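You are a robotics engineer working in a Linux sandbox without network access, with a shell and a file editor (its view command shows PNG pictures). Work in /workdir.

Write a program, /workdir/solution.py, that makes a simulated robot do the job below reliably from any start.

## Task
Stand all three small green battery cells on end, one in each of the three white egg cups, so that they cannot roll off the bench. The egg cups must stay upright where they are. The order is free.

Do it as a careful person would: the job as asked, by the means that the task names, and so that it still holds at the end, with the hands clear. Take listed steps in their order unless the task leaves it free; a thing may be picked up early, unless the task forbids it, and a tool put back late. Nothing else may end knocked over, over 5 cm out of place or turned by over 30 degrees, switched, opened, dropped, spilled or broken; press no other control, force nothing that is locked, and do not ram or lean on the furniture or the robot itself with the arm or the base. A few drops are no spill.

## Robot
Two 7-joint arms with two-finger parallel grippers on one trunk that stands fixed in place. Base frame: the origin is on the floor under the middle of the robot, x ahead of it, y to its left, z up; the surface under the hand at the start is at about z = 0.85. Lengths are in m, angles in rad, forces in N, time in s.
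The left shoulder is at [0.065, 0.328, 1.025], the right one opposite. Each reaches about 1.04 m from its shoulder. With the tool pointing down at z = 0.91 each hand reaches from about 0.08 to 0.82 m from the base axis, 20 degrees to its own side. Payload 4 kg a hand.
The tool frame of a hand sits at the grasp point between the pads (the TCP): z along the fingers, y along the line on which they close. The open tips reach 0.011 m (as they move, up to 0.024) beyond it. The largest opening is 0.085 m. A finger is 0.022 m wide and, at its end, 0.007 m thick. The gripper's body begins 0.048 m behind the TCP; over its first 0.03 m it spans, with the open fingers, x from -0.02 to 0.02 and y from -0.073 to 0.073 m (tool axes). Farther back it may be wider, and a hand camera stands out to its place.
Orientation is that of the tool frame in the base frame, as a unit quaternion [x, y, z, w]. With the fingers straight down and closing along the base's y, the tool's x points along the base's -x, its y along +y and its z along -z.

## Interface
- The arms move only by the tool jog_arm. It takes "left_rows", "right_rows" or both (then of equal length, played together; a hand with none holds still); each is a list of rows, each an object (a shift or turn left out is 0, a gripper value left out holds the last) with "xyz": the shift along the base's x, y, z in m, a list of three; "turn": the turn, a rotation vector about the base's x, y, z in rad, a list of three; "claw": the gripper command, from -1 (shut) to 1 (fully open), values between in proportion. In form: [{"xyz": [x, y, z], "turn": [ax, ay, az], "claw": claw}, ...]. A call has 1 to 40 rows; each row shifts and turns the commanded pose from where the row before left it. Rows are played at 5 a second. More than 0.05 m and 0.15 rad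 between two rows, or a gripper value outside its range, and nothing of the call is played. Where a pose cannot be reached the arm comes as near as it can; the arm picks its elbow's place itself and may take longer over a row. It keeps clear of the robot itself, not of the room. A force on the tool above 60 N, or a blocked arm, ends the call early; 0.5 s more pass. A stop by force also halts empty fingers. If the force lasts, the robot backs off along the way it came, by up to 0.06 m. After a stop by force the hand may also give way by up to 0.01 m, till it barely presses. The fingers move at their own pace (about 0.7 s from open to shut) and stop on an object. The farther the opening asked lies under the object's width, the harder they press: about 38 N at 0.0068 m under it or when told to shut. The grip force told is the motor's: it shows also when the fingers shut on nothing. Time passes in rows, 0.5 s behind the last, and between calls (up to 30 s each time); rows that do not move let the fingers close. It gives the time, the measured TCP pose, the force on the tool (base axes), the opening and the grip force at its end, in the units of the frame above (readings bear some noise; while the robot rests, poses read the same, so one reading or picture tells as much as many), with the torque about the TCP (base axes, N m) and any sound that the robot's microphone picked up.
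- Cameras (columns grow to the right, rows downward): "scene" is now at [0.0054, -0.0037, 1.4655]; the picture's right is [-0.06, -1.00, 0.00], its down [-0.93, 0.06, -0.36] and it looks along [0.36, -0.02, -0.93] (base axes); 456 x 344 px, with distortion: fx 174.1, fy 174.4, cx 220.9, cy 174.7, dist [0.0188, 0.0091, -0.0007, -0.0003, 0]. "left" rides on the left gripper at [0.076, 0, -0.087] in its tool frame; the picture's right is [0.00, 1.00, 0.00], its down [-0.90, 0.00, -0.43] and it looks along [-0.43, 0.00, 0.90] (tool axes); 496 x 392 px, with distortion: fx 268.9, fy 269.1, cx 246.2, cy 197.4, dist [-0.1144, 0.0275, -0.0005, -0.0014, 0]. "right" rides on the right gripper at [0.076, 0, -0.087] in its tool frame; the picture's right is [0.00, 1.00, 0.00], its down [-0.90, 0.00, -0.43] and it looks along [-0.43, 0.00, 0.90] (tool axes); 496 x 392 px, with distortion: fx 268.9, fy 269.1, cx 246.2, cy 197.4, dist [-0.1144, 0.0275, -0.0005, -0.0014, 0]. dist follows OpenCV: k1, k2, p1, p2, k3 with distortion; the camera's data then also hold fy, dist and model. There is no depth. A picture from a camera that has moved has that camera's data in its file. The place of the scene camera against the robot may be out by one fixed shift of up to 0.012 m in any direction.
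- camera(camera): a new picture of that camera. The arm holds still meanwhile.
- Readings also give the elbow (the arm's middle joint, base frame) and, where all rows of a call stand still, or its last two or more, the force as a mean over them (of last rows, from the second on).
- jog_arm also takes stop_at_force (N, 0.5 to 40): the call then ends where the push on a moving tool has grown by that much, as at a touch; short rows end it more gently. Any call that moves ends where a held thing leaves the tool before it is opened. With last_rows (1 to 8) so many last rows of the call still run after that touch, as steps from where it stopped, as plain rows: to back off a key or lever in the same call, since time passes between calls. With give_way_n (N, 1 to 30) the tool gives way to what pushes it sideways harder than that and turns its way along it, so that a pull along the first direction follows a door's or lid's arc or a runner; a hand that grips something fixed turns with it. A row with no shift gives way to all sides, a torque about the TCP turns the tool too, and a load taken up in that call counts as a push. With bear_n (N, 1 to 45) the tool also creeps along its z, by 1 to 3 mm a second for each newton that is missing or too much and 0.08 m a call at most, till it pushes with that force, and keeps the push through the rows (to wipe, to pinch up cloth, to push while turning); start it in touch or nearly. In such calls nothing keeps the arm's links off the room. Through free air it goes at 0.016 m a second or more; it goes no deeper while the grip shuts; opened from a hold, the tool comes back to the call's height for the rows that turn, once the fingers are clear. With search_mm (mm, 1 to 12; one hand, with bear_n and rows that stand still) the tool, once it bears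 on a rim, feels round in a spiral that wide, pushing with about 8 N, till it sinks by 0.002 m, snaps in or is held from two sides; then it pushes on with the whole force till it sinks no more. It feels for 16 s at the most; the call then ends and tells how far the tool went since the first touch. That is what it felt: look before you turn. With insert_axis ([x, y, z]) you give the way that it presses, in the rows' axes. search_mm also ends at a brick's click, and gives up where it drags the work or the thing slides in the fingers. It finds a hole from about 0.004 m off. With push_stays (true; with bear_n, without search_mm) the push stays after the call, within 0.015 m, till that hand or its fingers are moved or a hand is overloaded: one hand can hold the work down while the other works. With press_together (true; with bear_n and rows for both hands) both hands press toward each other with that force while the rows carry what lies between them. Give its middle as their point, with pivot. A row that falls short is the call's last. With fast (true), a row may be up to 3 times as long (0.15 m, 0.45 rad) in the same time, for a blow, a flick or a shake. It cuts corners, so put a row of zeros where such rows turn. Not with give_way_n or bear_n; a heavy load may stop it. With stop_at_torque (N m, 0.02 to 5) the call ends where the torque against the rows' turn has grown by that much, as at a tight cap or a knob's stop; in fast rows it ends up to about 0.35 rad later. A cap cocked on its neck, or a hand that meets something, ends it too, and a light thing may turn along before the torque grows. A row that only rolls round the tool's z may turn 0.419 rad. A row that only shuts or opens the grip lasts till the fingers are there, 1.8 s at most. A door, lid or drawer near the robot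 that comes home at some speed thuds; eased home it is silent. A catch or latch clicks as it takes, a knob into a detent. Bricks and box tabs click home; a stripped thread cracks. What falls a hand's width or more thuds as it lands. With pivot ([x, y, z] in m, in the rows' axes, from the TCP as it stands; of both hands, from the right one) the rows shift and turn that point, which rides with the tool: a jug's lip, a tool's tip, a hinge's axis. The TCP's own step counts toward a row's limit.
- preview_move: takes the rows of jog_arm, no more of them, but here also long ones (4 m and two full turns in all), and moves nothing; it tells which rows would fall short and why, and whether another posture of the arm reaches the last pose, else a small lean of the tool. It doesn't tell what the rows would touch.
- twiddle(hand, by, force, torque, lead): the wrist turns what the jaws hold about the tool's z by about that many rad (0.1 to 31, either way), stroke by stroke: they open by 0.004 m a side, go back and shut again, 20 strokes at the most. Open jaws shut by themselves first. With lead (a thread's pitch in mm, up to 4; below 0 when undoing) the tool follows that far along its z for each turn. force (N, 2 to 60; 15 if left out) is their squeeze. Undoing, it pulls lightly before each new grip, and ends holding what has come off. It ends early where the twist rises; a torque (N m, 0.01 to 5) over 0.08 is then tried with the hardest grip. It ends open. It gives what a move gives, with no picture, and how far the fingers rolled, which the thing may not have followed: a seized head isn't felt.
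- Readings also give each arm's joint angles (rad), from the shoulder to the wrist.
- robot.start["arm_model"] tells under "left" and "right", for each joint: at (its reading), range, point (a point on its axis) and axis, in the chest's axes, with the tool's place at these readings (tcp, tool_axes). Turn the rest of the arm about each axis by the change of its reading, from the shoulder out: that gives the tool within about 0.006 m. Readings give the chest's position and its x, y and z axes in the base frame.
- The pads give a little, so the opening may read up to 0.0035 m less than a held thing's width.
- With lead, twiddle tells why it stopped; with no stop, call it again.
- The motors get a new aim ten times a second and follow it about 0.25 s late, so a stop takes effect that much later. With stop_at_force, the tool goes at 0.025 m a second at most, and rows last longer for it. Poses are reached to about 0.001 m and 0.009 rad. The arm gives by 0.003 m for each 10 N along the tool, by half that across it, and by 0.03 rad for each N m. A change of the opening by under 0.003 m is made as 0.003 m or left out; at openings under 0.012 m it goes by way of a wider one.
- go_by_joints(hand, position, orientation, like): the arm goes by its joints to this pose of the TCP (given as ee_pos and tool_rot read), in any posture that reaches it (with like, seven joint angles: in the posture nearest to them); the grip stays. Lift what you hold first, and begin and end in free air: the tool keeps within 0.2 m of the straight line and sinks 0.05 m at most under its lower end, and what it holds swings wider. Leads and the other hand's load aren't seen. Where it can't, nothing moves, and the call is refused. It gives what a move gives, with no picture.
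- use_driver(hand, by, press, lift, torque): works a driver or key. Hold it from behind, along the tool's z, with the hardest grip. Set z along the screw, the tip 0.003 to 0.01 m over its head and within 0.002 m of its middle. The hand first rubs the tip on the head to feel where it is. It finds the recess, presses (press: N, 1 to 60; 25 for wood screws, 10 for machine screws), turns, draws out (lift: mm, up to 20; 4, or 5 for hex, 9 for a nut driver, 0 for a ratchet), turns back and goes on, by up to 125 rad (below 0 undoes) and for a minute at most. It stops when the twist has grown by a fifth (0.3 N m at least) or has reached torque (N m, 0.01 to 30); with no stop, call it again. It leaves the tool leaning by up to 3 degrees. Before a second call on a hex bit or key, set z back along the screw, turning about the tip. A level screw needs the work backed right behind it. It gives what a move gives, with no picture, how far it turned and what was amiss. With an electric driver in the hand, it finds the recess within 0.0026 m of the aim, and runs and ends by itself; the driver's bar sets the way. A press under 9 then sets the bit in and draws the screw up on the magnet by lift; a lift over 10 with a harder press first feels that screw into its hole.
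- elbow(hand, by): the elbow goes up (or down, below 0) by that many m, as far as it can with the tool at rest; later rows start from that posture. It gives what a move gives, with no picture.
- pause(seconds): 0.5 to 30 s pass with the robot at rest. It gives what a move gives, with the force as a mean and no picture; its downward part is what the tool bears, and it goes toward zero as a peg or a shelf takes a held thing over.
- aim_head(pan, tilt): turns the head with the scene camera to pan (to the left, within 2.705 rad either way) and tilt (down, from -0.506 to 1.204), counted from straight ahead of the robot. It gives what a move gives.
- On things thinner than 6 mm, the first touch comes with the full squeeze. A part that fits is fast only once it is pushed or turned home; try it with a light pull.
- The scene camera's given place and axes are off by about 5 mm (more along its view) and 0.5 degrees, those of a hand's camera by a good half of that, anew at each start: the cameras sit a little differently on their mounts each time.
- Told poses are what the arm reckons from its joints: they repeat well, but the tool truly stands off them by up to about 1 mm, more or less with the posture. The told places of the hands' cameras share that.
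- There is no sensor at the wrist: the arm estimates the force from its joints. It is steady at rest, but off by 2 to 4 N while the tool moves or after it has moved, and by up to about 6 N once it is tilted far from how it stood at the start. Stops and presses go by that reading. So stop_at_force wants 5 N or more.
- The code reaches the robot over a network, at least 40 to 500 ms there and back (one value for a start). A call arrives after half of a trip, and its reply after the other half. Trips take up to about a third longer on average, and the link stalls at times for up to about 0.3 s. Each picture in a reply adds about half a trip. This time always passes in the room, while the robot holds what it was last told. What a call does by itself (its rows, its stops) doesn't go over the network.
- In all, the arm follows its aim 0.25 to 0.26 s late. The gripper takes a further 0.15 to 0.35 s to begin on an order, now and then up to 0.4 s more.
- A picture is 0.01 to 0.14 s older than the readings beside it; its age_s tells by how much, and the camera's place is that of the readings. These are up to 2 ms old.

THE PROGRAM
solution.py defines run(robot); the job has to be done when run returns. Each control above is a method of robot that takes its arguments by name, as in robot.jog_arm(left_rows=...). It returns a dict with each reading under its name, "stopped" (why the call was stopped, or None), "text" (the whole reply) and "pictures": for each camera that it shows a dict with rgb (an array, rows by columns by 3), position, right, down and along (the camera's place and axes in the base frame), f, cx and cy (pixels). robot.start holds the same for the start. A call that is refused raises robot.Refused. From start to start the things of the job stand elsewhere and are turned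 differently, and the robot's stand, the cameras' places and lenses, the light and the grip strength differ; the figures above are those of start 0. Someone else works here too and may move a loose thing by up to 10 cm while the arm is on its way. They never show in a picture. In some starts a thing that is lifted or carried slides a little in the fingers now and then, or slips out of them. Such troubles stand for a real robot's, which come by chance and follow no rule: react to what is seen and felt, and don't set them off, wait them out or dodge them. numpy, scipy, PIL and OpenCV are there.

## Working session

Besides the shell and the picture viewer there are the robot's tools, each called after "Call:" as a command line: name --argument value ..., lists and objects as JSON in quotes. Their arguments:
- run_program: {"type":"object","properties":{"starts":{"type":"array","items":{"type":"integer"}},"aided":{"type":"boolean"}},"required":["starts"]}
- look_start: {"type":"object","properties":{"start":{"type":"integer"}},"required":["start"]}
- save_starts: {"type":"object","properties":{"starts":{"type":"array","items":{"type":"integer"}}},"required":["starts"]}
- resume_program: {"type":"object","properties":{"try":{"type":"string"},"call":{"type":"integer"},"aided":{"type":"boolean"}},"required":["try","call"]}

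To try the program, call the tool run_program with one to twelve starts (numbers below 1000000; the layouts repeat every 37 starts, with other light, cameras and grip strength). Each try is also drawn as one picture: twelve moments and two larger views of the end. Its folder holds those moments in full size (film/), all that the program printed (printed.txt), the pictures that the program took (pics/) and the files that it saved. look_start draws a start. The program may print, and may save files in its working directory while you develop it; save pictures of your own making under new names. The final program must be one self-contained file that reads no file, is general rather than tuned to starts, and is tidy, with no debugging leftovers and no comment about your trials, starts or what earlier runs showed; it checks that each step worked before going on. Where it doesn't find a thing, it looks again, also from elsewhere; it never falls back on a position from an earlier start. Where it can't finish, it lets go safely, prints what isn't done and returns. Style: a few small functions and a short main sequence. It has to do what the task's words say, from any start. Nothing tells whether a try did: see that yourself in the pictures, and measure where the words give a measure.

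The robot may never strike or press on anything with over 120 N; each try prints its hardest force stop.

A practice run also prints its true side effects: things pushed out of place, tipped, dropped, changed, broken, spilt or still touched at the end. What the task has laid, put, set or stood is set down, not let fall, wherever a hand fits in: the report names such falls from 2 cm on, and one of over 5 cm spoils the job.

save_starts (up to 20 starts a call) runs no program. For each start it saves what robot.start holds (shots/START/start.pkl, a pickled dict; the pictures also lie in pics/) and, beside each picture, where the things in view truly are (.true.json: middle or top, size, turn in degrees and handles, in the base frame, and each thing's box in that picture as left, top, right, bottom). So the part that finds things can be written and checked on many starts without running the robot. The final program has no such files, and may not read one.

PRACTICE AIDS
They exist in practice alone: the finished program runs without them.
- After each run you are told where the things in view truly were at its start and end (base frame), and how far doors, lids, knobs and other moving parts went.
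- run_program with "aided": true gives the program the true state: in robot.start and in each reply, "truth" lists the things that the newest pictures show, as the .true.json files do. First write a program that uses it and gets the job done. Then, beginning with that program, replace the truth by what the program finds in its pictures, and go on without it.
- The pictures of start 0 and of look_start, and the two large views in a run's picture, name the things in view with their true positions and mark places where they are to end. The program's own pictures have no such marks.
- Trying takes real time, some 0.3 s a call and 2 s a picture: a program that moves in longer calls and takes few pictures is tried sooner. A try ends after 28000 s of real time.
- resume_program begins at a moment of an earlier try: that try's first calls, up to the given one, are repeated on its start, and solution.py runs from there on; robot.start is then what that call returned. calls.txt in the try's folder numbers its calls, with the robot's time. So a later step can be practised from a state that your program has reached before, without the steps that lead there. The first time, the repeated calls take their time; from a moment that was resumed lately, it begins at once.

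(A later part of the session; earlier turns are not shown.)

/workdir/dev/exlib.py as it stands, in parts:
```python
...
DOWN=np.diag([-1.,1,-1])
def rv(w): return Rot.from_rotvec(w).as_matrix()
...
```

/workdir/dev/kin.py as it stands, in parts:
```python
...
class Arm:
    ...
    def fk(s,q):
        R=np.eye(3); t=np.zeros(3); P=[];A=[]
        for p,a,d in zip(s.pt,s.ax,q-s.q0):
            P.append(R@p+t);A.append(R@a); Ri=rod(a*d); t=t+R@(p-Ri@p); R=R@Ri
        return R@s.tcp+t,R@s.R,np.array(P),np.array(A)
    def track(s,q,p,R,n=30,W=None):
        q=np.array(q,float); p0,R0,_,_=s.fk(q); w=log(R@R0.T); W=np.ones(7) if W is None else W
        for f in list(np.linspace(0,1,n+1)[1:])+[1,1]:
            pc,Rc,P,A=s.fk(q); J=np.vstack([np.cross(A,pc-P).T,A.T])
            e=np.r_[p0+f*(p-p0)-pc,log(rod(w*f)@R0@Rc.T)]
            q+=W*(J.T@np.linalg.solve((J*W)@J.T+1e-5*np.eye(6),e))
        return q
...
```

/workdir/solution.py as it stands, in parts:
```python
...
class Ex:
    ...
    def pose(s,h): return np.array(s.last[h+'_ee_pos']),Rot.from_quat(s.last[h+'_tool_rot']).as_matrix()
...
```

Call:
run_program --starts '[0]' --aided true

```text
start 0: the program ran to its end; ended at 75 s after 50 calls; force stops 0; side effects: none; picture: runs/004_start0/film.png
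truly, at the start (base frame, m): rechargeable cell middle [0.304, 0.266, 0.857], turned -64.0 degrees; egg cup top [0.276, 0.199, 0.872], turned -158.0 degrees; rechargeable cell middle [0.271, 0.09, 0.857], turned 11.0 degrees; egg cup top [0.394, 0.056, 0.872], turned -149.0 degrees; rechargeable cell middle [0.302, -0.115, 0.857], turned 19.0 degrees; egg cup top [0.333, -0.039, 0.872], turned 35.0 degrees; fruit dryer switch middle [0.481, 0.3, 1.132], turned to -0.0 degrees (shut 0.0, open 36.0); fruit dryer door middle [0.483, 0.397, 0.985], turned to 0.0 degrees (shut 0.0, open 120.0); churn lid middle [0.547, 0.01, 1.006], turned to -0.0 degrees (shut 0.0, open 100.0); churn beater middle [0.55, -0.004, 0.95], turned to -0.0 degrees (shut 0.0, open 360.0); churn crank middle [0.55, -0.091, 0.914], turned to -0.0 degrees (shut 0.0, open 360.0); fruit dryer upper tray middle [0.635, 0.4, 1.044], slid to 0.0 (shut 0.0, open 0.2); fruit dryer middle [0.64, 0.4, 1.005], turned -90.0 degrees; fruit dryer middle tray middle [0.635, 0.4, 0.974], slid to 0.0 (shut 0.0, open 0.2); butter churn middle [0.55, 0.01, 0.925], turned -90.0 degrees; egg cup middle [0.333, -0.039, 0.873], turned 35.0 degrees
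truly, at the end (base frame, m): rechargeable cell middle [0.279, 0.199, 0.897], turned 115.0 degrees; egg cup top [0.276, 0.199, 0.872], turned -158.0 degrees; rechargeable cell middle [0.394, 0.056, 0.897], turned 110.0 degrees; egg cup top [0.394, 0.056, 0.872], turned -149.0 degrees; rechargeable cell middle [0.304, 0.266, 0.857], turned -64.0 degrees; egg cup top [0.333, -0.039, 0.872], turned 35.0 degrees; egg cup middle [0.276, 0.199, 0.873], turned -158.0 degrees; apple ring middle [0.31, 0.512, 0.854], turned -90.0 degrees; apple ring middle [0.31, 0.59, 0.854], turned -90.0 degrees; egg cup middle [0.394, 0.056, 0.873], turned -149.0 degrees; apple ring middle [0.31, 0.356, 0.854], turned -90.0 degrees; fruit dryer door middle [0.483, 0.397, 0.985], turned to 0.0 degrees (shut 0.0, open 120.0); apple ring middle [0.31, 0.434, 0.854], turned -90.0 degrees; egg cup middle [0.333, -0.039, 0.873], turned 35.0 degrees; fruit dryer switch middle [0.481, 0.3, 1.132], turned to -0.0 degrees (shut 0.0, open 36.0); freshly filled cherry jar middle [0.3, 0.8, 0.907], turned -90.0 degrees
truly, parts that move: fruit dryer switch turns from 0 (shut) to 36 (open) degrees: -0 at the start, -0 to -0 on the way, -0 at the end; fruit dryer door turns from 0 (shut) to 120 (open) degrees: 0 at the start, 0 to 0 on the way, 0 at the end; churn lid turns from 0 (shut) to 100 (open) degrees: -0 at the start, -0 to -0 on the way, -0 at the end; churn beater turns from 0 (shut) to 360 (open) degrees: -0 at the start, -0 to -0 on the way, -0 at the end; churn crank turns from 0 (shut) to 360 (open) degrees: -0 at the start, -0 to -0 on the way, -0 at the end; fruit dryer upper tray slides from 0 (shut) to 200 (open) mm: 0 at the start, 0 to 0 on the way, 0 at the end; fruit dryer middle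 tray slides from 0 (shut) to 200 (open) mm: 0 at the start, 0 to 0 on the way, 0 at the end
}]
move right t 63.3 err [ 0.0004 -0.0001 -0.0001] [0.0007 0.0043 0.002 ] F [1.3, -1.9, 1.6] op 0.0136 q [1.759, 0.543, 0.202, 1.915, 1.286, 0.742, 0.944] None []
move right t 65.2 err [-0.0003 -0.      0.0001] [0.0007 0.0043 0.002 ] F [1.2, -1.9, 0.4] op 0.0136 q [1.695, 0.593, 0.11, 1.934, 1.381, 0.768, 0.829] None []
move right t 68.2 err [-0.0003 -0.0001  0.006 ] [ 0.     -0.0051  0.0029] F [1.2, -2.7, 0.8] op 0.0136 q [1.676, 0.609, 0.079, 1.937, 1.414, 0.789, 0.792] stopped in row 7 (right hand): the force on the tool changed by as much as was asked; the commanded pose now lies on the row's line, as far along as the tool got []
   truth [{'centre': [0.304, 0.266, 0.857], 'size': [0.013, 0.05, 0.013], 'yaw': -64.0, 'tilt': 0, 'foot_top_z': [0.85, 0.863]}, {'centre': [0.394, 0.056, 0.897], 'size': [0.013, 0.05, 0.013], 'yaw': 110.0, 'tilt': 90, 'foot_top_z': [0.872, 0.922]}, {'centre': [0.279, 0.199, 0.897], 'size': [0.013, 0.05, 0.013], 'yaw': 115.0, 'tilt': 90, 'foot_top_z': [0.872, 0.922]}]
claw -0.35 t 70.3 0.0273 0.1 [1.4, -2.5, 0.1] None
   truth [{'centre': [0.279, 0.199, 0.897], 'size': [0.013, 0.05, 0.013], 'yaw': 115.0, 'tilt': 90, 'foot_top_z': [0.872, 0.922]}, {'centre': [0.394, 0.056, 0.897], 'size': [0.013, 0.05, 0.013], 'yaw': 110.0, 'tilt': 90, 'foot_top_z': [0.872, 0.922]}, {'centre': [0.304, 0.266, 0.857], 'size': [0.013, 0.05, 0.013], 'yaw': -64.0, 'tilt': 0, 'foot_top_z': [0.85, 0.863]}]
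move right t 72.3 err [ 0.0006 -0.0009  0.0001] [ 0.0005  0.0051 -0.0028] F [1.2, -1.3, -1.1] op 0.0273 q [1.688, 0.52, 0.0, 1.943, 1.311, 0.883, 0.883] None []
   truth [{'centre': [0.279, 0.199, 0.897], 'size': [0.013, 0.05, 0.013], 'yaw': 115.0, 'tilt': 90, 'foot_top_z': [0.872, 0.922]}, {'centre': [0.394, 0.056, 0.897], 'size': [0.013, 0.05, 0.013], 'yaw': 110.0, 'tilt': 90, 'foot_top_z': [0.872, 0.922]}, {'centre': [0.304, 0.266, 0.857], 'size': [0.013, 0.05, 0.013], 'yaw': -64.0, 'tilt': 0, 'foot_top_z': [0.85, 0.863]}]
move right t 74.4 err [-0.0011  0.0002  0.0006] [ 0.0015 -0.0038 -0.001 ] F [1.3, -2.2, -1.2] op 0.0273 q [1.662, 0.4, -0.045, 1.854, 1.18, 0.974, 1.115] None []
   truth [{'centre': [0.279, 0.199, 0.897], 'size': [0.013, 0.05, 0.013], 'yaw': 115.0, 'tilt': 90, 'foot_top_z': [0.872, 0.922]}, {'centre': [0.394, 0.056, 0.897], 'size': [0.013, 0.05, 0.013], 'yaw': 110.0, 'tilt': 90, 'foot_top_z': [0.872, 0.922]}, {'centre': [0.304, 0.266, 0.857], 'size': [0.013, 0.05, 0.013], 'yaw': -64.0, 'tilt': 0, 'foot_top_z': [0.85, 0.863]}]
```

```bash
cd /workdir/runs/004_start0; grep -v truth printed.txt | cut -c1-190 | head -16; python3 -c "
import pickle,cv2,numpy as np
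L=pickle.load(open('looks.pkl','rb')); ims=[r['pictures'][c]['rgb'] for c,r in L]
sel=[ims[i] for i in (0,2,3,4,5,7,8,9,10)]
cv2.imwrite('/workdir/dev/m.png',np.vstack([np.hstack(sel[i:i+3]) for i in (0,3,6)])[:,:,::-1])"
```

```text
move left t 1.7 err [-0.0008  0.0002 -0.0002] [-0.    -0.004  0.   ] F [1.3, -0.8, 0.0] op 0.0853 q [1.37, -0.456, 0.864, 1.796, 0.344, 1.646, 2.609] None []
glide left t 4.0 err [-0.0001  0.0005  0.0002] [-0.0008  0.0018  0.003 ] op 0.0853 q [1.171, -0.538, 1.279, 1.677, 0.511, 1.627, 2.431] None
move right t 5.8 err [-0.0007  0.0003  0.0004] [-0.    -0.004  0.   ] F [0.0, 0.3, 0.4] op 0.0853 q [0.33, 0.091, -0.473, 1.763, 0.045, 1.297, 2.328] None []
glide right t 9.8 err [ 0.0016 -0.0011 -0.    ] [ 0.0061  0.0023 -0.0005] op 0.0304 q [-0.168, 0.309, -0.127, 2.15, -0.764, 1.162, 2.429] None
move right t 11.9 err [-0.0006  0.0014  0.0003] [0.0001 0.0034 0.002 ] F [0.2, -1.2, -1.2] op 0.0304 q [-0.171, 0.518, -0.157, 2.244, -0.859, 0.923, 2.649] None []
move right t 14.3 err [ 0.0009 -0.0005 -0.0006] [-0.0015 -0.0065  0.0026] F [-0.9, 0.6, -0.8] op 0.0304 q [-0.162, 0.532, -0.14, 2.251, -0.874, 0.909, 2.683] None []
claw -1 t 16.0 0.0136 38.1 [-0.9, 0.7, -0.2] None
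move right t 18.3 err [-0.0003 -0.0004  0.0002] [ 0.0012  0.0012 -0.0038] F [-1.0, -0.1, -2.5] op 0.0136 q [-0.166, 0.298, -0.131, 2.157, -0.764, 1.155, 2.421] None []
glide right t 25.0 err [ 0.0011 -0.0015 -0.0006] [ 0.0062 -0.0036 -0.0051] op 0.0136 q [1.285, 0.241, 0.079, 2.115, 1.244, 0.588, 1.255] None
move right t 27.6 err [-0.001   0.001   0.0002] [-0.0044  0.0028  0.002 ] F [1.7, -2.1, 0.9] op 0.0136 q [1.386, 0.321, 0.206, 2.162, 1.384, 0.508, 1.073] None []
move right t 29.4 err [ 0.0004 -0.0001  0.    ] [-0.0046  0.0036  0.0016] F [1.5, -1.9, 0.5] op 0.0136 q [1.422, 0.384, 0.262, 2.199, 1.552, 0.464, 0.876] None []
move right t 32.4 err [-0.0001 -0.0003  0.0065] [ 0.007  -0.0061 -0.0005] F [1.7, -2.1, 2.3] op 0.0136 q [1.426, 0.401, 0.26, 2.217, 1.635, 0.473, 0.771] stopped in row 7 (right hand): the f
claw -0.35 t 34.5 0.0273 0.0 [1.8, -2.0, 1.1] None
move right t 36.6 err [-0.      0.0007  0.0004] [-0.0019  0.0033  0.0009] F [1.7, -2.1, -0.7] op 0.0273 q [1.466, 0.274, 0.213, 2.206, 1.342, 0.559, 1.061] None []
move right t 38.6 err [-0.0007 -0.0005 -0.0007] [-0.0023  0.0059  0.0007] F [0.0, -1.8, -1.4] op 0.0273 q [1.421, 0.131, 0.147, 2.087, 1.042, 0.689, 1.449] None []
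glide right t 42.1 err [ 0.001  -0.0004 -0.0002] [-0.002 -0.002  0.   ] op 0.0273 q [0.997, 0.344, -0.01, 1.424, 0.007, 1.374, 2.133] None
```

View /workdir/dev/m.png

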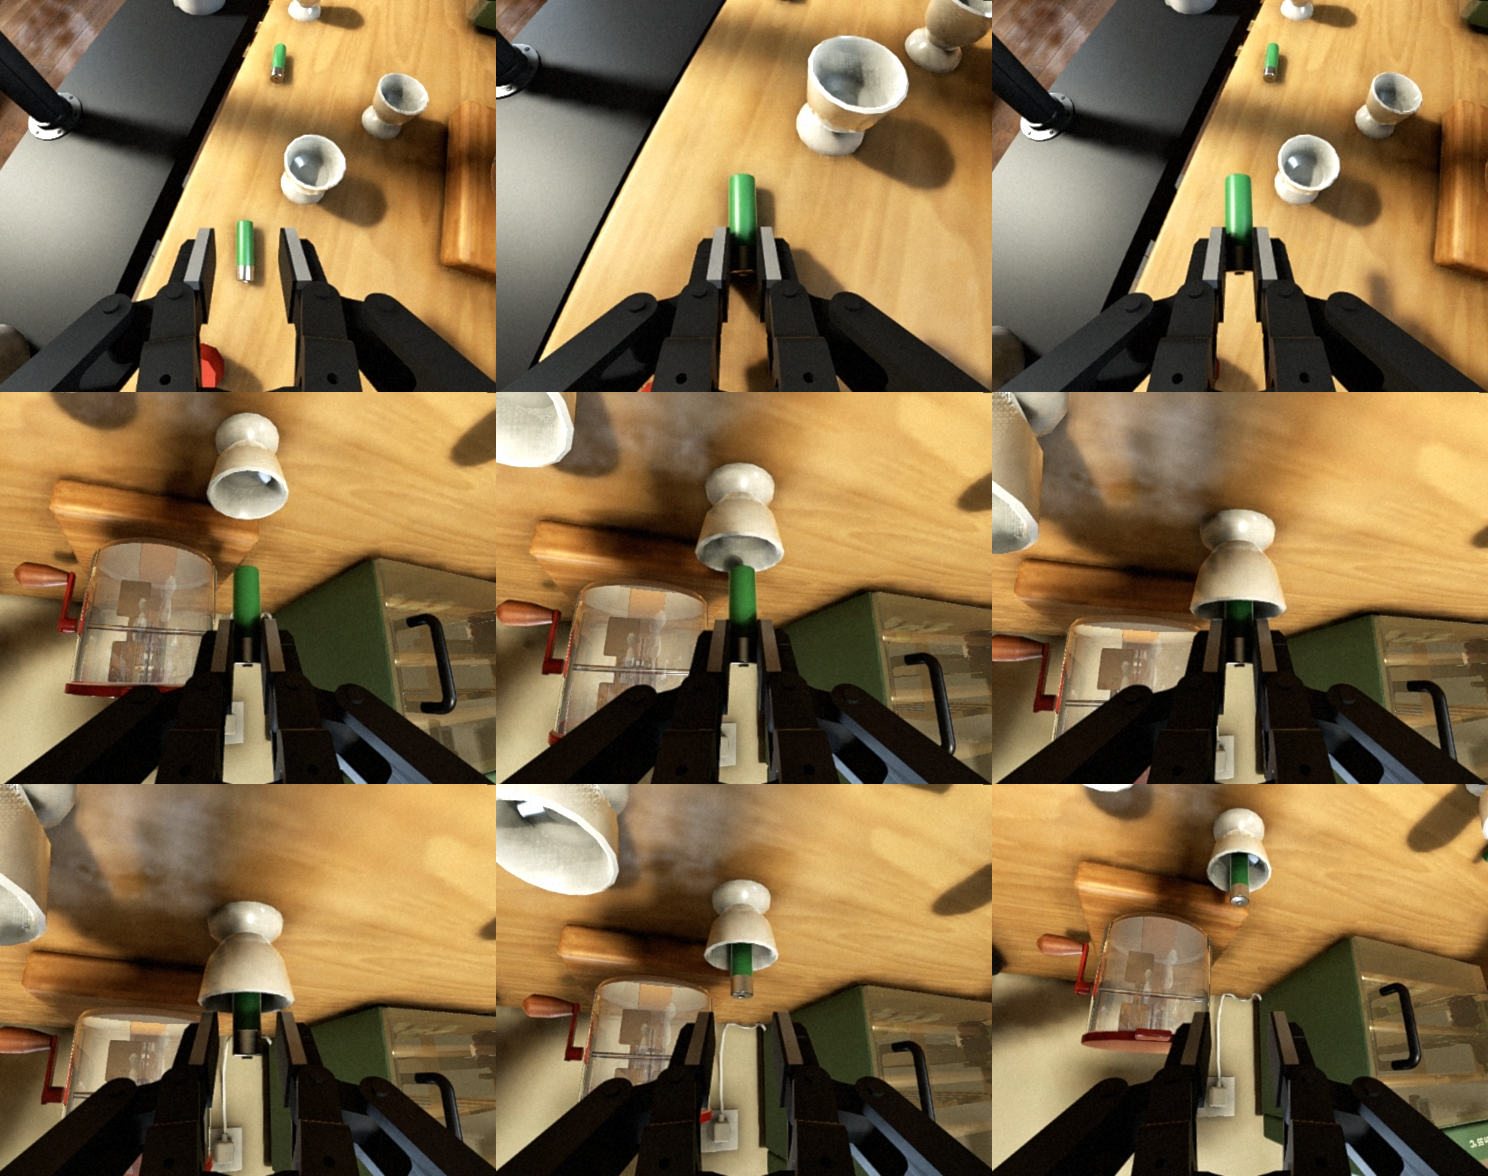

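```bash
cd /workdir; cat > dev/survey_sim.py <<'E'
import sys; sys.path.insert(0,'dev')
from kin import *
from exlib import rv,DOWN,Z
def ori(lean,twist): return rv(np.cross(Z,[*lean,0]))@rv(Z*twist)@DOWN
POSES=[((0.29,0.2,1.12),(0,0),0.2),((0.30,0.2,1.08),(0,0),np.pi/2),((0.32,0.16,1.12),(-0.3,0),np.pi),((0.31,0.27,1.1),(0,0),1.45*np.pi)]
for s in range(27):
    st=pickle.load(open(f'shots/{s}/start.pkl','rb'))
    for h,m in (('left',1),('right',-1)):
        a=Arm(st,h); q=a.q0; out=[]
        for p,l,t in POSES:
            q=a.track(q,np.array(p)*[1,m,1],ori(l,m*t),12); out.append(np.round([(a.lim[:,1]-abs(q))[[0,2,3,4,5,6]].min(),a.fk(q)[2][3][2]],2).tolist())
        if min(o[0] for o in out)<0.2 or s<2: print(s,h,out,q.round(2))
E
python3 dev/survey_sim.py
```

```text
0 left [[0.49, 1.44], [0.64, 1.44], [0.7, 1.44], [0.57, 1.44]] [ 0.73 -0.16  0.41  1.82  0.06  1.47 -1.74]
0 right [[0.51, 1.44], [0.64, 1.44], [0.73, 1.43], [0.56, 1.44]] [-0.68 -0.17 -0.73  1.79 -0.11  1.48 -1.45]
1 left [[0.51, 1.44], [0.64, 1.44], [0.73, 1.43], [0.56, 1.44]] [-0.65 -0.16 -0.71  1.79 -0.11  1.48 -1.46]
1 right [[0.51, 1.44], [0.65, 1.44], [0.72, 1.44], [0.57, 1.44]] [-0.   -0.13 -0.19  1.8  -0.03  1.47 -1.6 ]
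2 right [[0.42, 1.44], [0.62, 1.44], [0.48, 1.33], [0.16, 1.32]] [-1.81 -0.8  -0.85  1.79 -0.6   1.89 -0.48]
3 right [[0.26, 1.43], [0.44, 1.38], [0.12, 1.25], [-0.14, 1.23]] [-2.14 -1.05 -0.63  1.79 -0.67  2.19 -0.05]
4 left [[0.12, 1.42], [0.32, 1.34], [-0.06, 1.21], [-0.28, 1.2]] [-2.29 -1.14 -0.51  1.79 -0.65  2.32  0.17]
6 right [[0.43, 1.44], [0.63, 1.44], [0.51, 1.34], [0.18, 1.32]] [-1.78 -0.77 -0.87  1.79 -0.59  1.86 -0.53]
9 left [[0.01, 1.38], [-0.86, 1.28], [-2.04, 1.17], [-2.59, 1.15]] [ 0.64  1.25  2.88  1.82 -0.43  2.52 -5.64]
11 left [[0.33, 1.43], [0.51, 1.4], [0.23, 1.27], [-0.06, 1.25]] [-2.04 -0.98 -0.7   1.79 -0.67  2.1  -0.18]
17 right [[0.25, 1.43], [0.42, 1.38], [0.09, 1.24], [-0.16, 1.23]] [-2.16 -1.06 -0.61  1.79 -0.67  2.2  -0.02]
26 right [[0.29, 1.43], [0.46, 1.39], [0.16, 1.26], [-0.11, 1.24]] [-2.11 -1.03 -0.65  1.79 -0.67  2.15 -0.1 ]
```

```bash
cd /workdir; cat > dev/p_motion.py <<'E'
import cv2
import numpy as np
from scipy.spatial.transform import Rotation

UP = np.array([0.0, 0.0, 1.0])
FINGERS_DOWN = np.diag([-1.0, 1.0, -1.0])


def turn(vector):
    return cv2.Rodrigues(np.asarray(vector, float))[0]


def turn_between(a, b):
    return Rotation.from_matrix(b @ a.T).as_rotvec()


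def oriented(lean, twist):
    return turn(lean) @ turn(twist * UP) @ FINGERS_DOWN


def lean_and_twist(rot):
    axis = np.cross(rot[:, 2], UP)
    sine = np.linalg.norm(axis)
    lean = axis / max(sine, 1e-9) * np.arctan2(sine, -rot[2, 2])
    rest = turn(-lean) @ rot @ FINGERS_DOWN
    return lean, np.arctan2(rest[1, 0], rest[0, 0])


def line(start, goal, long_way=False, step=0.04):
    (lean0, twist0), (lean1, twist1) = lean_and_twist(start[1]), lean_and_twist(goal[1])
    twist = (twist1 - twist0 + np.pi) % (2 * np.pi) - np.pi
    twist -= long_way * np.copysign(2 * np.pi, twist)
    shift, lean = goal[0] - start[0], lean1 - lean0
    count = int(max(np.linalg.norm(shift) / step, (np.linalg.norm(lean) + abs(twist)) / 0.14)) + 1
    return [(start[0] + f * shift, oriented(lean0 + f * lean, twist0 + f * twist))
            for f in np.arange(1, count + 1) / count]


class Arm:
    def __init__(self, robot, name):
        self.robot, self.name = robot, name
        self.side = 1 if name == "left" else -1
        self.model = {k: np.array(v, float) for k, v in robot.start["arm_model"][name].items()}
        self.chest = np.array(robot.start["chest position"])
        self.note(robot.start)
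        self.pose = self.measured

    def note(self, reply):
        self.measured = (np.array(reply[self.name + "_ee_pos"]),
                         Rotation.from_quat(reply[self.name + "_tool_rot"]).as_matrix())
        self.joints = np.array(reply[self.name + "_joint angles"])
        self.opening = reply[self.name + "_opening"]

    def forward(self, joints):
        model, rot, shift, points, axes = self.model, np.eye(3), self.chest, [], []
        for point, axis, angle in zip(model["point"], model["axis"], joints - model["at"]):
            points.append(rot @ point + shift)
            axes.append(rot @ axis)
            rot = rot @ turn(axis * angle)
            shift = points[-1] - rot @ point
        return rot @ model["tcp"] + shift, rot @ model["tool_axes"].T, np.array(points), np.array(axes)

    def track(self, joints, poses):
        spare = []
        for position, orientation in poses + poses[-1:]:
            tcp, rot, points, axes = self.forward(joints)
            jacobian = np.vstack([np.cross(axes, tcp - points).T, axes.T])
            error = np.r_[position - tcp, turn_between(rot, orientation)]
            joints = joints + jacobian.T @ np.linalg.solve(jacobian @ jacobian.T + 1e-4 * np.eye(6), error)
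            low, high = self.model["range"].T
            spare.append(min((joints - low).min(), (high - joints).min()))
        return joints, min(spare)

    def rows(self, start, poses):
        return [{"xyz": (b[0] - a[0]).tolist(), "turn": turn_between(a[1], b[1]).tolist()}
                for a, b in zip([start] + poses, poses)]

    def follow(self, poses, **options):
        for first in range(0, len(poses), 40):
            part = poses[first:first + 40]
            reply = self.robot.jog_arm(**{self.name + "_rows": self.rows(self.pose, part)}, **options)
            self.note(reply)
            self.pose = self.measured if reply["stopped"] else part[-1]
            if reply["stopped"]:
                return reply["stopped"]
E
cat > dev/e3.py <<'E'
import pickle
np.set_printoptions(precision=3, suppress=True, linewidth=150)
POSES=[((0.29,0.2,1.12),0,0.2),((0.30,0.2,1.08),0,np.pi/2),((0.32,0.16,1.12),-0.3,np.pi),((0.31,0.27,1.1),0,1.45*np.pi)]
LOG=[]
def go(a,goal):
    opts=[line(a.pose,goal,w) for w in (False,True)]
    res=[a.track(a.joints,o) for o in opts]
    i=0 if res[0][1]>0.1 or res[0][1]>res[1][1] else 1
    q0=a.joints; p0=a.pose
    s=a.follow(opts[i])
    LOG.append(('move',a.name,q0,p0,opts[i],a.joints))
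    print(a.name,i,'pred',res[i][0],round(res[i][1],2),'got',a.joints,'err',a.measured[0]-goal[0],s)
def run(robot):
    arms=[Arm(robot,n) for n in ('left','right')]
    for a in arms:
        go(a,(np.array([0.29,a.pose[0][1],a.pose[0][2]]),a.pose[1]))
        go(a,(np.array([0.29,0.2*a.side,1.12]),a.pose[1]))
        r=robot.elbow(hand=a.name,by=0.2); a.note(r); print('elbow',a.joints,r[a.name+'_elbow'],r['stopped'],r['time_s'])
    for p,l,t in POSES:
        for a in arms:
            go(a,(np.array(p)*[1,a.side,1],oriented([0,l,0],t*a.side)))
        for a in arms:
            r=robot.camera(camera=a.name); LOG.append(('pic',a.name,a.measured,r['pictures'][a.name],r.get('truth')))
    r=robot.aim_head(pan=0.0,tilt=1.0); r=robot.camera(camera='scene'); LOG.append(('pic','scene',None,r['pictures']['scene'],r.get('truth')))
    pickle.dump(LOG,open('log.pkl','wb'))
E
cat dev/p_motion.py dev/e3.py > solution.py
```

```text
(no output)
```

Call:
run_program --starts '[2,3,4,5,8,9,11,15,17,21,22,24]' --aided true

```text
start 2: the program ran to its end; ended at 31 s after 24 calls; force stops 0; side effects: none; picture: runs/005_start2/film.png
truly, at the start (base frame, m): rechargeable cell middle [0.403, 0.256, 0.857], turned 145.0 degrees; egg cup top [0.287, 0.16, 0.872], turned -68.0 degrees; rechargeable cell middle [0.302, -0.016, 0.857], turned 14.0 degrees; egg cup top [0.391, -0.057, 0.872], turned -104.0 degrees; rechargeable cell middle [0.283, -0.138, 0.857], turned -76.0 degrees; egg cup top [0.328, -0.325, 0.872], turned -70.0 degrees; fruit dryer switch middle [0.481, 0.25, 1.132], turned to -0.0 degrees (shut 0.0, open 36.0); churn lid middle [0.547, -0.04, 1.006], turned to -0.0 degrees (shut 0.0, open 100.0); stand mixer head middle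 [0.621, -0.42, 1.136], turned to 0.0 degrees (shut 0.0, open 50.0); churn crank middle [0.55, -0.141, 0.914], turned to -0.0 degrees (shut 0.0, open 360.0); stand mixer beater middle [0.54, -0.42, 0.981], turned to 0.0 degrees (shut 0.0, open 180.0); churn beater middle [0.55, -0.054, 0.95], turned to -0.0 degrees (shut 0.0, open 360.0); mixer bowl middle [0.54, -0.438, 0.966], turned -90.0 degrees; rubber bung middle [0.3, -0.26, 0.865], turned -90.0 degrees; egg cup middle [0.287, 0.16, 0.873], turned -68.0 degrees; egg cup middle [0.328, -0.325, 0.873], turned -70.0 degrees
truly, at the end (base frame, m): rechargeable cell middle [0.403, 0.256, 0.857], turned 145.0 degrees; egg cup top [0.287, 0.16, 0.872], turned -68.0 degrees; rechargeable cell middle [0.302, -0.016, 0.857], turned 14.0 degrees; egg cup top [0.391, -0.057, 0.872], turned -104.0 degrees; rechargeable cell middle [0.283, -0.138, 0.857], turned -76.0 degrees; egg cup top [0.328, -0.325, 0.872], turned -70.0 degrees; fruit dryer switch middle [0.481, 0.25, 1.132], turned to -0.0 degrees (shut 0.0, open 36.0); fruit dryer door middle [0.483, 0.347, 0.985], turned to 0.0 degrees (shut 0.0, open 120.0); rubber bung middle [0.3, -0.26, 0.865], turned -90.0 degrees; egg cup middle [0.328, -0.325, 0.873], turned -70.0 degrees; apple ring middle [0.31, 0.306, 0.854], turned -90.0 degrees; egg cup middle [0.287, 0.16, 0.873], turned -68.0 degrees; apple ring middle [0.31, 0.384, 0.854], turned -90.0 degrees; mixer bowl middle [0.54, -0.438, 0.966], turned -90.0 degrees; apple ring middle [0.31, 0.462, 0.854], turned -90.0 degrees; egg cup middle [0.391, -0.057, 0.873], turned -104.0 degrees
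truly, parts that move: fruit dryer switch turns from 0 (shut) to 36 (open) degrees: -0 at the start, -0 to -0 on the way, -0 at the end; churn lid turns from 0 (shut) to 100 (open) degrees: -0 at the start, -0 to -0 on the way, -0 at the end; stand mixer head turns from 0 (shut) to 50 (open) degrees: 0 at the start, 0 to 0 on the way, 0 at the end; churn crank turns from 0 (shut) to 360 (open) degrees: -0 at the start, -0 to -0 on the way, -0 at the end; stand mixer beater turns from 0 (shut) to 180 (open) degrees: 0 at the start, 0 to 0 on the way, 0 at the end; churn beater turns from 0 (shut) to 360 (open) degrees: -0 at the start, -0 to -0 on the way, -0 at the end; fruit dryer door turns from 0 (shut) to 120 (open) degrees: 0 at the start, 0 to 0 on the way, 0 at the end
left 0 pred [ 0.591  0.051 -0.223  1.412  0.011  1.68   2.329] 0.36 got [ 0.585  0.051 -0.232  1.412  0.014  1.679  2.328] err [-0. -0. -0.] None
left 0 pred [ 0.423 -0.117 -0.074  1.73  -0.009  1.528  2.646] 0.41 got [ 0.422 -0.119 -0.072  1.731 -0.01   1.527  2.649] err [-0.     0.001 -0.   ] None
elbow [ 0.422 -0.117 -0.073  1.731 -0.009  1.529  2.646] [0.0171, 0.3549, 1.443] None 3.5
right 0 pred [-0.608 -0.199 -0.785  1.594 -0.141  1.688  2.958] 0.1 got [-0.552 -0.192 -0.749  1.597 -0.131  1.681  2.937] err [-0.     0.001 -0.   ] None
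right 0 pred [-0.538 -0.17  -0.843  1.712 -0.127  1.544  2.847] 0.16 got [-0.517 -0.162 -0.834  1.709 -0.119  1.545  2.834] err [0. 0. 0.] None
elbow [-0.517 -0.166 -0.829  1.712 -0.122  1.543  2.84 ] [-0.0082, -0.3, 1.439] None 6.7
left 0 pred [ 0.405 -0.117 -0.089  1.73  -0.01   1.528  2.449] 0.51 got [ 0.405 -0.117 -0.091  1.73  -0.009  1.529  2.447] err [-0.     0.    -0.001] None
right 0 pred [-0.559 -0.174 -0.857  1.712 -0.131  1.545  2.655] 0.31 got [-0.586 -0.178 -0.876  1.71  -0.136  1.546  2.658] err [-0.  0. -0.] None
left 0 pred [ 0.291 -0.084 -0.18   1.828 -0.015  1.396  1.103] 0.53 got [ 0.295 -0.08  -0.178  1.826 -0.014  1.398  1.098] err [ 0. -0. -0.] None
right 0 pred [-1.009 -0.268 -1.147  1.808 -0.246  1.449  1.476] 0.51 got [-1.035 -0.279 -1.159  1.806 -0.255  1.457  1.494] err [-0.  0.  0.] None
left 0 pred [ 0.168 -0.193 -0.475  1.811  0.095  1.263 -0.664] 0.66 got [ 0.166 -0.194 -0.478  1.808  0.096  1.265 -0.665] err [-0.    -0.001  0.001] None
right 0 pred [-1.265 -0.819 -0.775  1.804 -0.707  1.656  0.423] 0.39 got [-1.059 -0.663 -0.867  1.798 -0.557  1.485  0.192] err [0.    0.001 0.001] None
left 0 pred [-0.164 -0.133 -0.331  1.799 -0.043  1.469 -1.573] 0.57 got [-0.164 -0.136 -0.328  1.798 -0.044  1.471 -1.571] err [-0.001  0.     0.001] None
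right 0 pred [-1.715 -0.71  -0.909  1.786 -0.557  1.802 -0.612] 0.24 got [-1.662 -0.665 -0.929  1.784 -0.529  1.766 -0.674] err [-0.001  0.     0.001] None

start 3: the program ran to its end; ended at 29 s after 24 calls; force stops 0; side effects: none; picture: runs/005_start3/film.png
truly, at the start (base frame, m): rechargeable cell middle [0.41, 0.253, 0.857], turned 2.0 degrees; egg cup top [0.425, 0.166, 0.872], turned -49.0 degrees; rechargeable cell middle [0.361, -0.002, 0.857], turned -73.0 degrees; egg cup top [0.446, -0.086, 0.872], turned 162.0 degrees; rechargeable cell middle [0.322, -0.144, 0.857], turned 143.0 degrees; egg cup top [0.401, -0.177, 0.872], turned 41.0 degrees; egg cup middle [0.425, 0.166, 0.873], turned -49.0 degrees; fruit dryer door middle [0.533, 0.347, 0.985], turned to 0.0 degrees (shut 0.0, open 120.0); churn lid middle [0.597, -0.04, 1.006], turned to -0.0 degrees (shut 0.0, open 100.0); egg cup middle [0.401, -0.177, 0.873], turned 41.0 degrees; rubber bung middle [0.35, -0.26, 0.865], turned -90.0 degrees; egg cup middle [0.446, -0.086, 0.873], turned 162.0 degrees; churn beater middle [0.6, -0.054, 0.95], turned to -0.0 degrees (shut 0.0, open 360.0); churn crank middle [0.6, -0.141, 0.914], turned to -0.0 degrees (shut 0.0, open 360.0); apple ring middle [0.36, 0.306, 0.854], turned -90.0 degrees; stand mixer beater middle [0.59, -0.42, 0.981], turned to 0.0 degrees (shut 0.0, open 180.0)
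truly, at the end (base frame, m): rechargeable cell middle [0.41, 0.253, 0.857], turned 2.0 degrees; egg cup top [0.425, 0.166, 0.872], turned -49.0 degrees; rechargeable cell middle [0.361, -0.002, 0.857], turned -73.0 degrees; egg cup top [0.446, -0.086, 0.872], turned 162.0 degrees; rechargeable cell middle [0.322, -0.144, 0.857], turned 143.0 degrees; egg cup top [0.401, -0.177, 0.872], turned 41.0 degrees; fruit dryer switch middle [0.531, 0.25, 1.132], turned to -0.0 degrees (shut 0.0, open 36.0); rubber bung middle [0.35, -0.26, 0.865], turned -90.0 degrees; apple ring middle [0.36, 0.306, 0.854], turned -90.0 degrees; fruit dryer door middle [0.533, 0.347, 0.985], turned to 0.0 degrees (shut 0.0, open 120.0); egg cup middle [0.401, -0.177, 0.873], turned 41.0 degrees; apple ring middle [0.36, 0.384, 0.854], turned -90.0 degrees; egg cup middle [0.425, 0.166, 0.873], turned -49.0 degrees; apple ring middle [0.36, 0.462, 0.854], turned -90.0 degrees; egg cup middle [0.446, -0.086, 0.873], turned 162.0 degrees; mixer bowl middle [0.59, -0.438, 0.966], turned -90.0 degrees
truly, parts that move: fruit dryer door turns from 0 (shut) to 120 (open) degrees: 0 at the start, 0 to 0 on the way, 0 at the end; churn lid turns from 0 (shut) to 100 (open) degrees: -0 at the start, -0 to -0 on the way, -0 at the end; churn beater turns from 0 (shut) to 360 (open) degrees: -0 at the start, -0 to -0 on the way, -0 at the end; churn crank turns from 0 (shut) to 360 (open) degrees: -0 at the start, -0 to -0 on the way, -0 at the end; stand mixer beater turns from 0 (shut) to 180 (open) degrees: 0 at the start, 0 to 0 on the way, 0 at the end; fruit dryer switch turns from 0 (shut) to 36 (open) degrees: -0 at the start, -0 to -0 on the way, -0 at the end
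left 0 pred [-0.035 -0.018 -0.699  1.703 -0.012  1.453  2.481] 0.56 got [-0.028 -0.024 -0.689  1.707 -0.012  1.45   2.484] err [-0.     0.001  0.   ] None
left 0 pred [-0.135 -0.127 -0.542  1.718 -0.065  1.533  2.743] 0.31 got [-0.122 -0.129 -0.525  1.721 -0.068  1.531  2.745] err [-0. -0.  0.] None
elbow [-0.12  -0.127 -0.529  1.719 -0.065  1.532  2.74 ] [0.003, 0.3288, 1.4419] None 3.2
right 0 pred [-1.121 -0.415 -1.01   1.663 -0.352  1.696  3.243] -0.23 got [-0.744 -0.23  -0.939  1.679 -0.185  1.593  2.953] err [-0.001  0.    -0.   ] None
right 0 pred [-0.749 -0.22  -0.966  1.71  -0.181  1.559  2.936] 0.12 got [-0.705 -0.206 -0.948  1.71  -0.168  1.555  2.913] err [-0.001  0.    -0.001] None
elbow [-0.361 -0.145 -0.719  1.714 -0.094  1.538  2.791] [-0.003, -0.3139, 1.4411] None 6.8
left 0 pred [-0.144 -0.127 -0.549  1.717 -0.066  1.533  2.543] 0.41 got [-0.138 -0.126 -0.545  1.716 -0.065  1.534  2.536] err [0. 0. 0.] None
right 0 pred [-0.393 -0.148 -0.742  1.713 -0.1    1.538  2.601] 0.36 got [-0.384 -0.147 -0.738  1.714 -0.098  1.538  2.597] err [-0.  0. -0.] None
left 0 pred [-0.285 -0.094 -0.689  1.815 -0.061  1.4    1.18 ] 0.52 got [-0.243 -0.087 -0.656  1.812 -0.052  1.403  1.164] err [0. 0. 0.] None
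right 0 pred [-0.622 -0.129 -0.958  1.81  -0.107  1.407  1.257] 0.52 got [-0.597 -0.119 -0.949  1.806 -0.096  1.41   1.237] err [-0.  0.  0.] None
left 0 pred [-0.549 -0.346 -0.882  1.802 -0.174  1.28  -0.315] 0.65 got [-0.637 -0.391 -0.901  1.801 -0.232  1.295 -0.239] err [-0.    -0.     0.001] None
right 0 pred [-0.955 -0.583 -0.898  1.801 -0.473  1.415  0.077] 0.63 got [-0.969 -0.599 -0.892  1.801 -0.487  1.426  0.094] err [-0.001  0.001  0.   ] None
left 0 pred [-1.266 -0.356 -1.016  1.784 -0.301  1.552 -1.128] 0.49 got [-1.274 -0.358 -1.018  1.78  -0.305  1.56  -1.121] err [-0.001 -0.     0.001] None
right 0 pred [-1.636 -0.639 -0.949  1.785 -0.514  1.74  -0.715] 0.3 got [-1.641 -0.653 -0.937  1.785 -0.518  1.751 -0.703] err [-0.001  0.001  0.   ] None

start 4: the program ran to its end; ended at 35 s after 24 calls; force stops 0; side effects: none; picture: runs/005_start4/film.png
truly, at the start (base frame, m): rechargeable cell middle [0.314, 0.239, 0.857], turned 17.0 degrees; egg cup top [0.382, 0.212, 0.872], turned -50.0 degrees; rechargeable cell middle [0.325, -0.015, 0.857], turned 157.0 degrees; egg cup top [0.387, 0.044, 0.872], turned -36.0 degrees; rechargeable cell middle [0.256, -0.054, 0.857], turned -11.0 degrees; egg cup top [0.259, -0.136, 0.872], turned -41.0 degrees; fruit dryer switch middle [0.481, 0.3, 1.132], turned to -0.0 degrees (shut 0.0, open 36.0); churn lid middle [0.547, 0.01, 1.006], turned to -0.0 degrees (shut 0.0, open 100.0); churn beater middle [0.55, -0.004, 0.95], turned to -0.0 degrees (shut 0.0, open 360.0); churn crank middle [0.55, -0.091, 0.914], turned to -0.0 degrees (shut 0.0, open 360.0); butter churn middle [0.55, 0.01, 0.925], turned -90.0 degrees; fruit dryer door middle [0.483, 0.397, 0.985], turned to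 0.0 degrees (shut 0.0, open 120.0); egg cup middle [0.387, 0.044, 0.873], turned -36.0 degrees; rubber bung middle [0.3, -0.21, 0.865], turned -90.0 degrees; egg cup middle [0.259, -0.136, 0.873], turned -41.0 degrees; egg cup middle [0.382, 0.212, 0.873], turned -50.0 degrees
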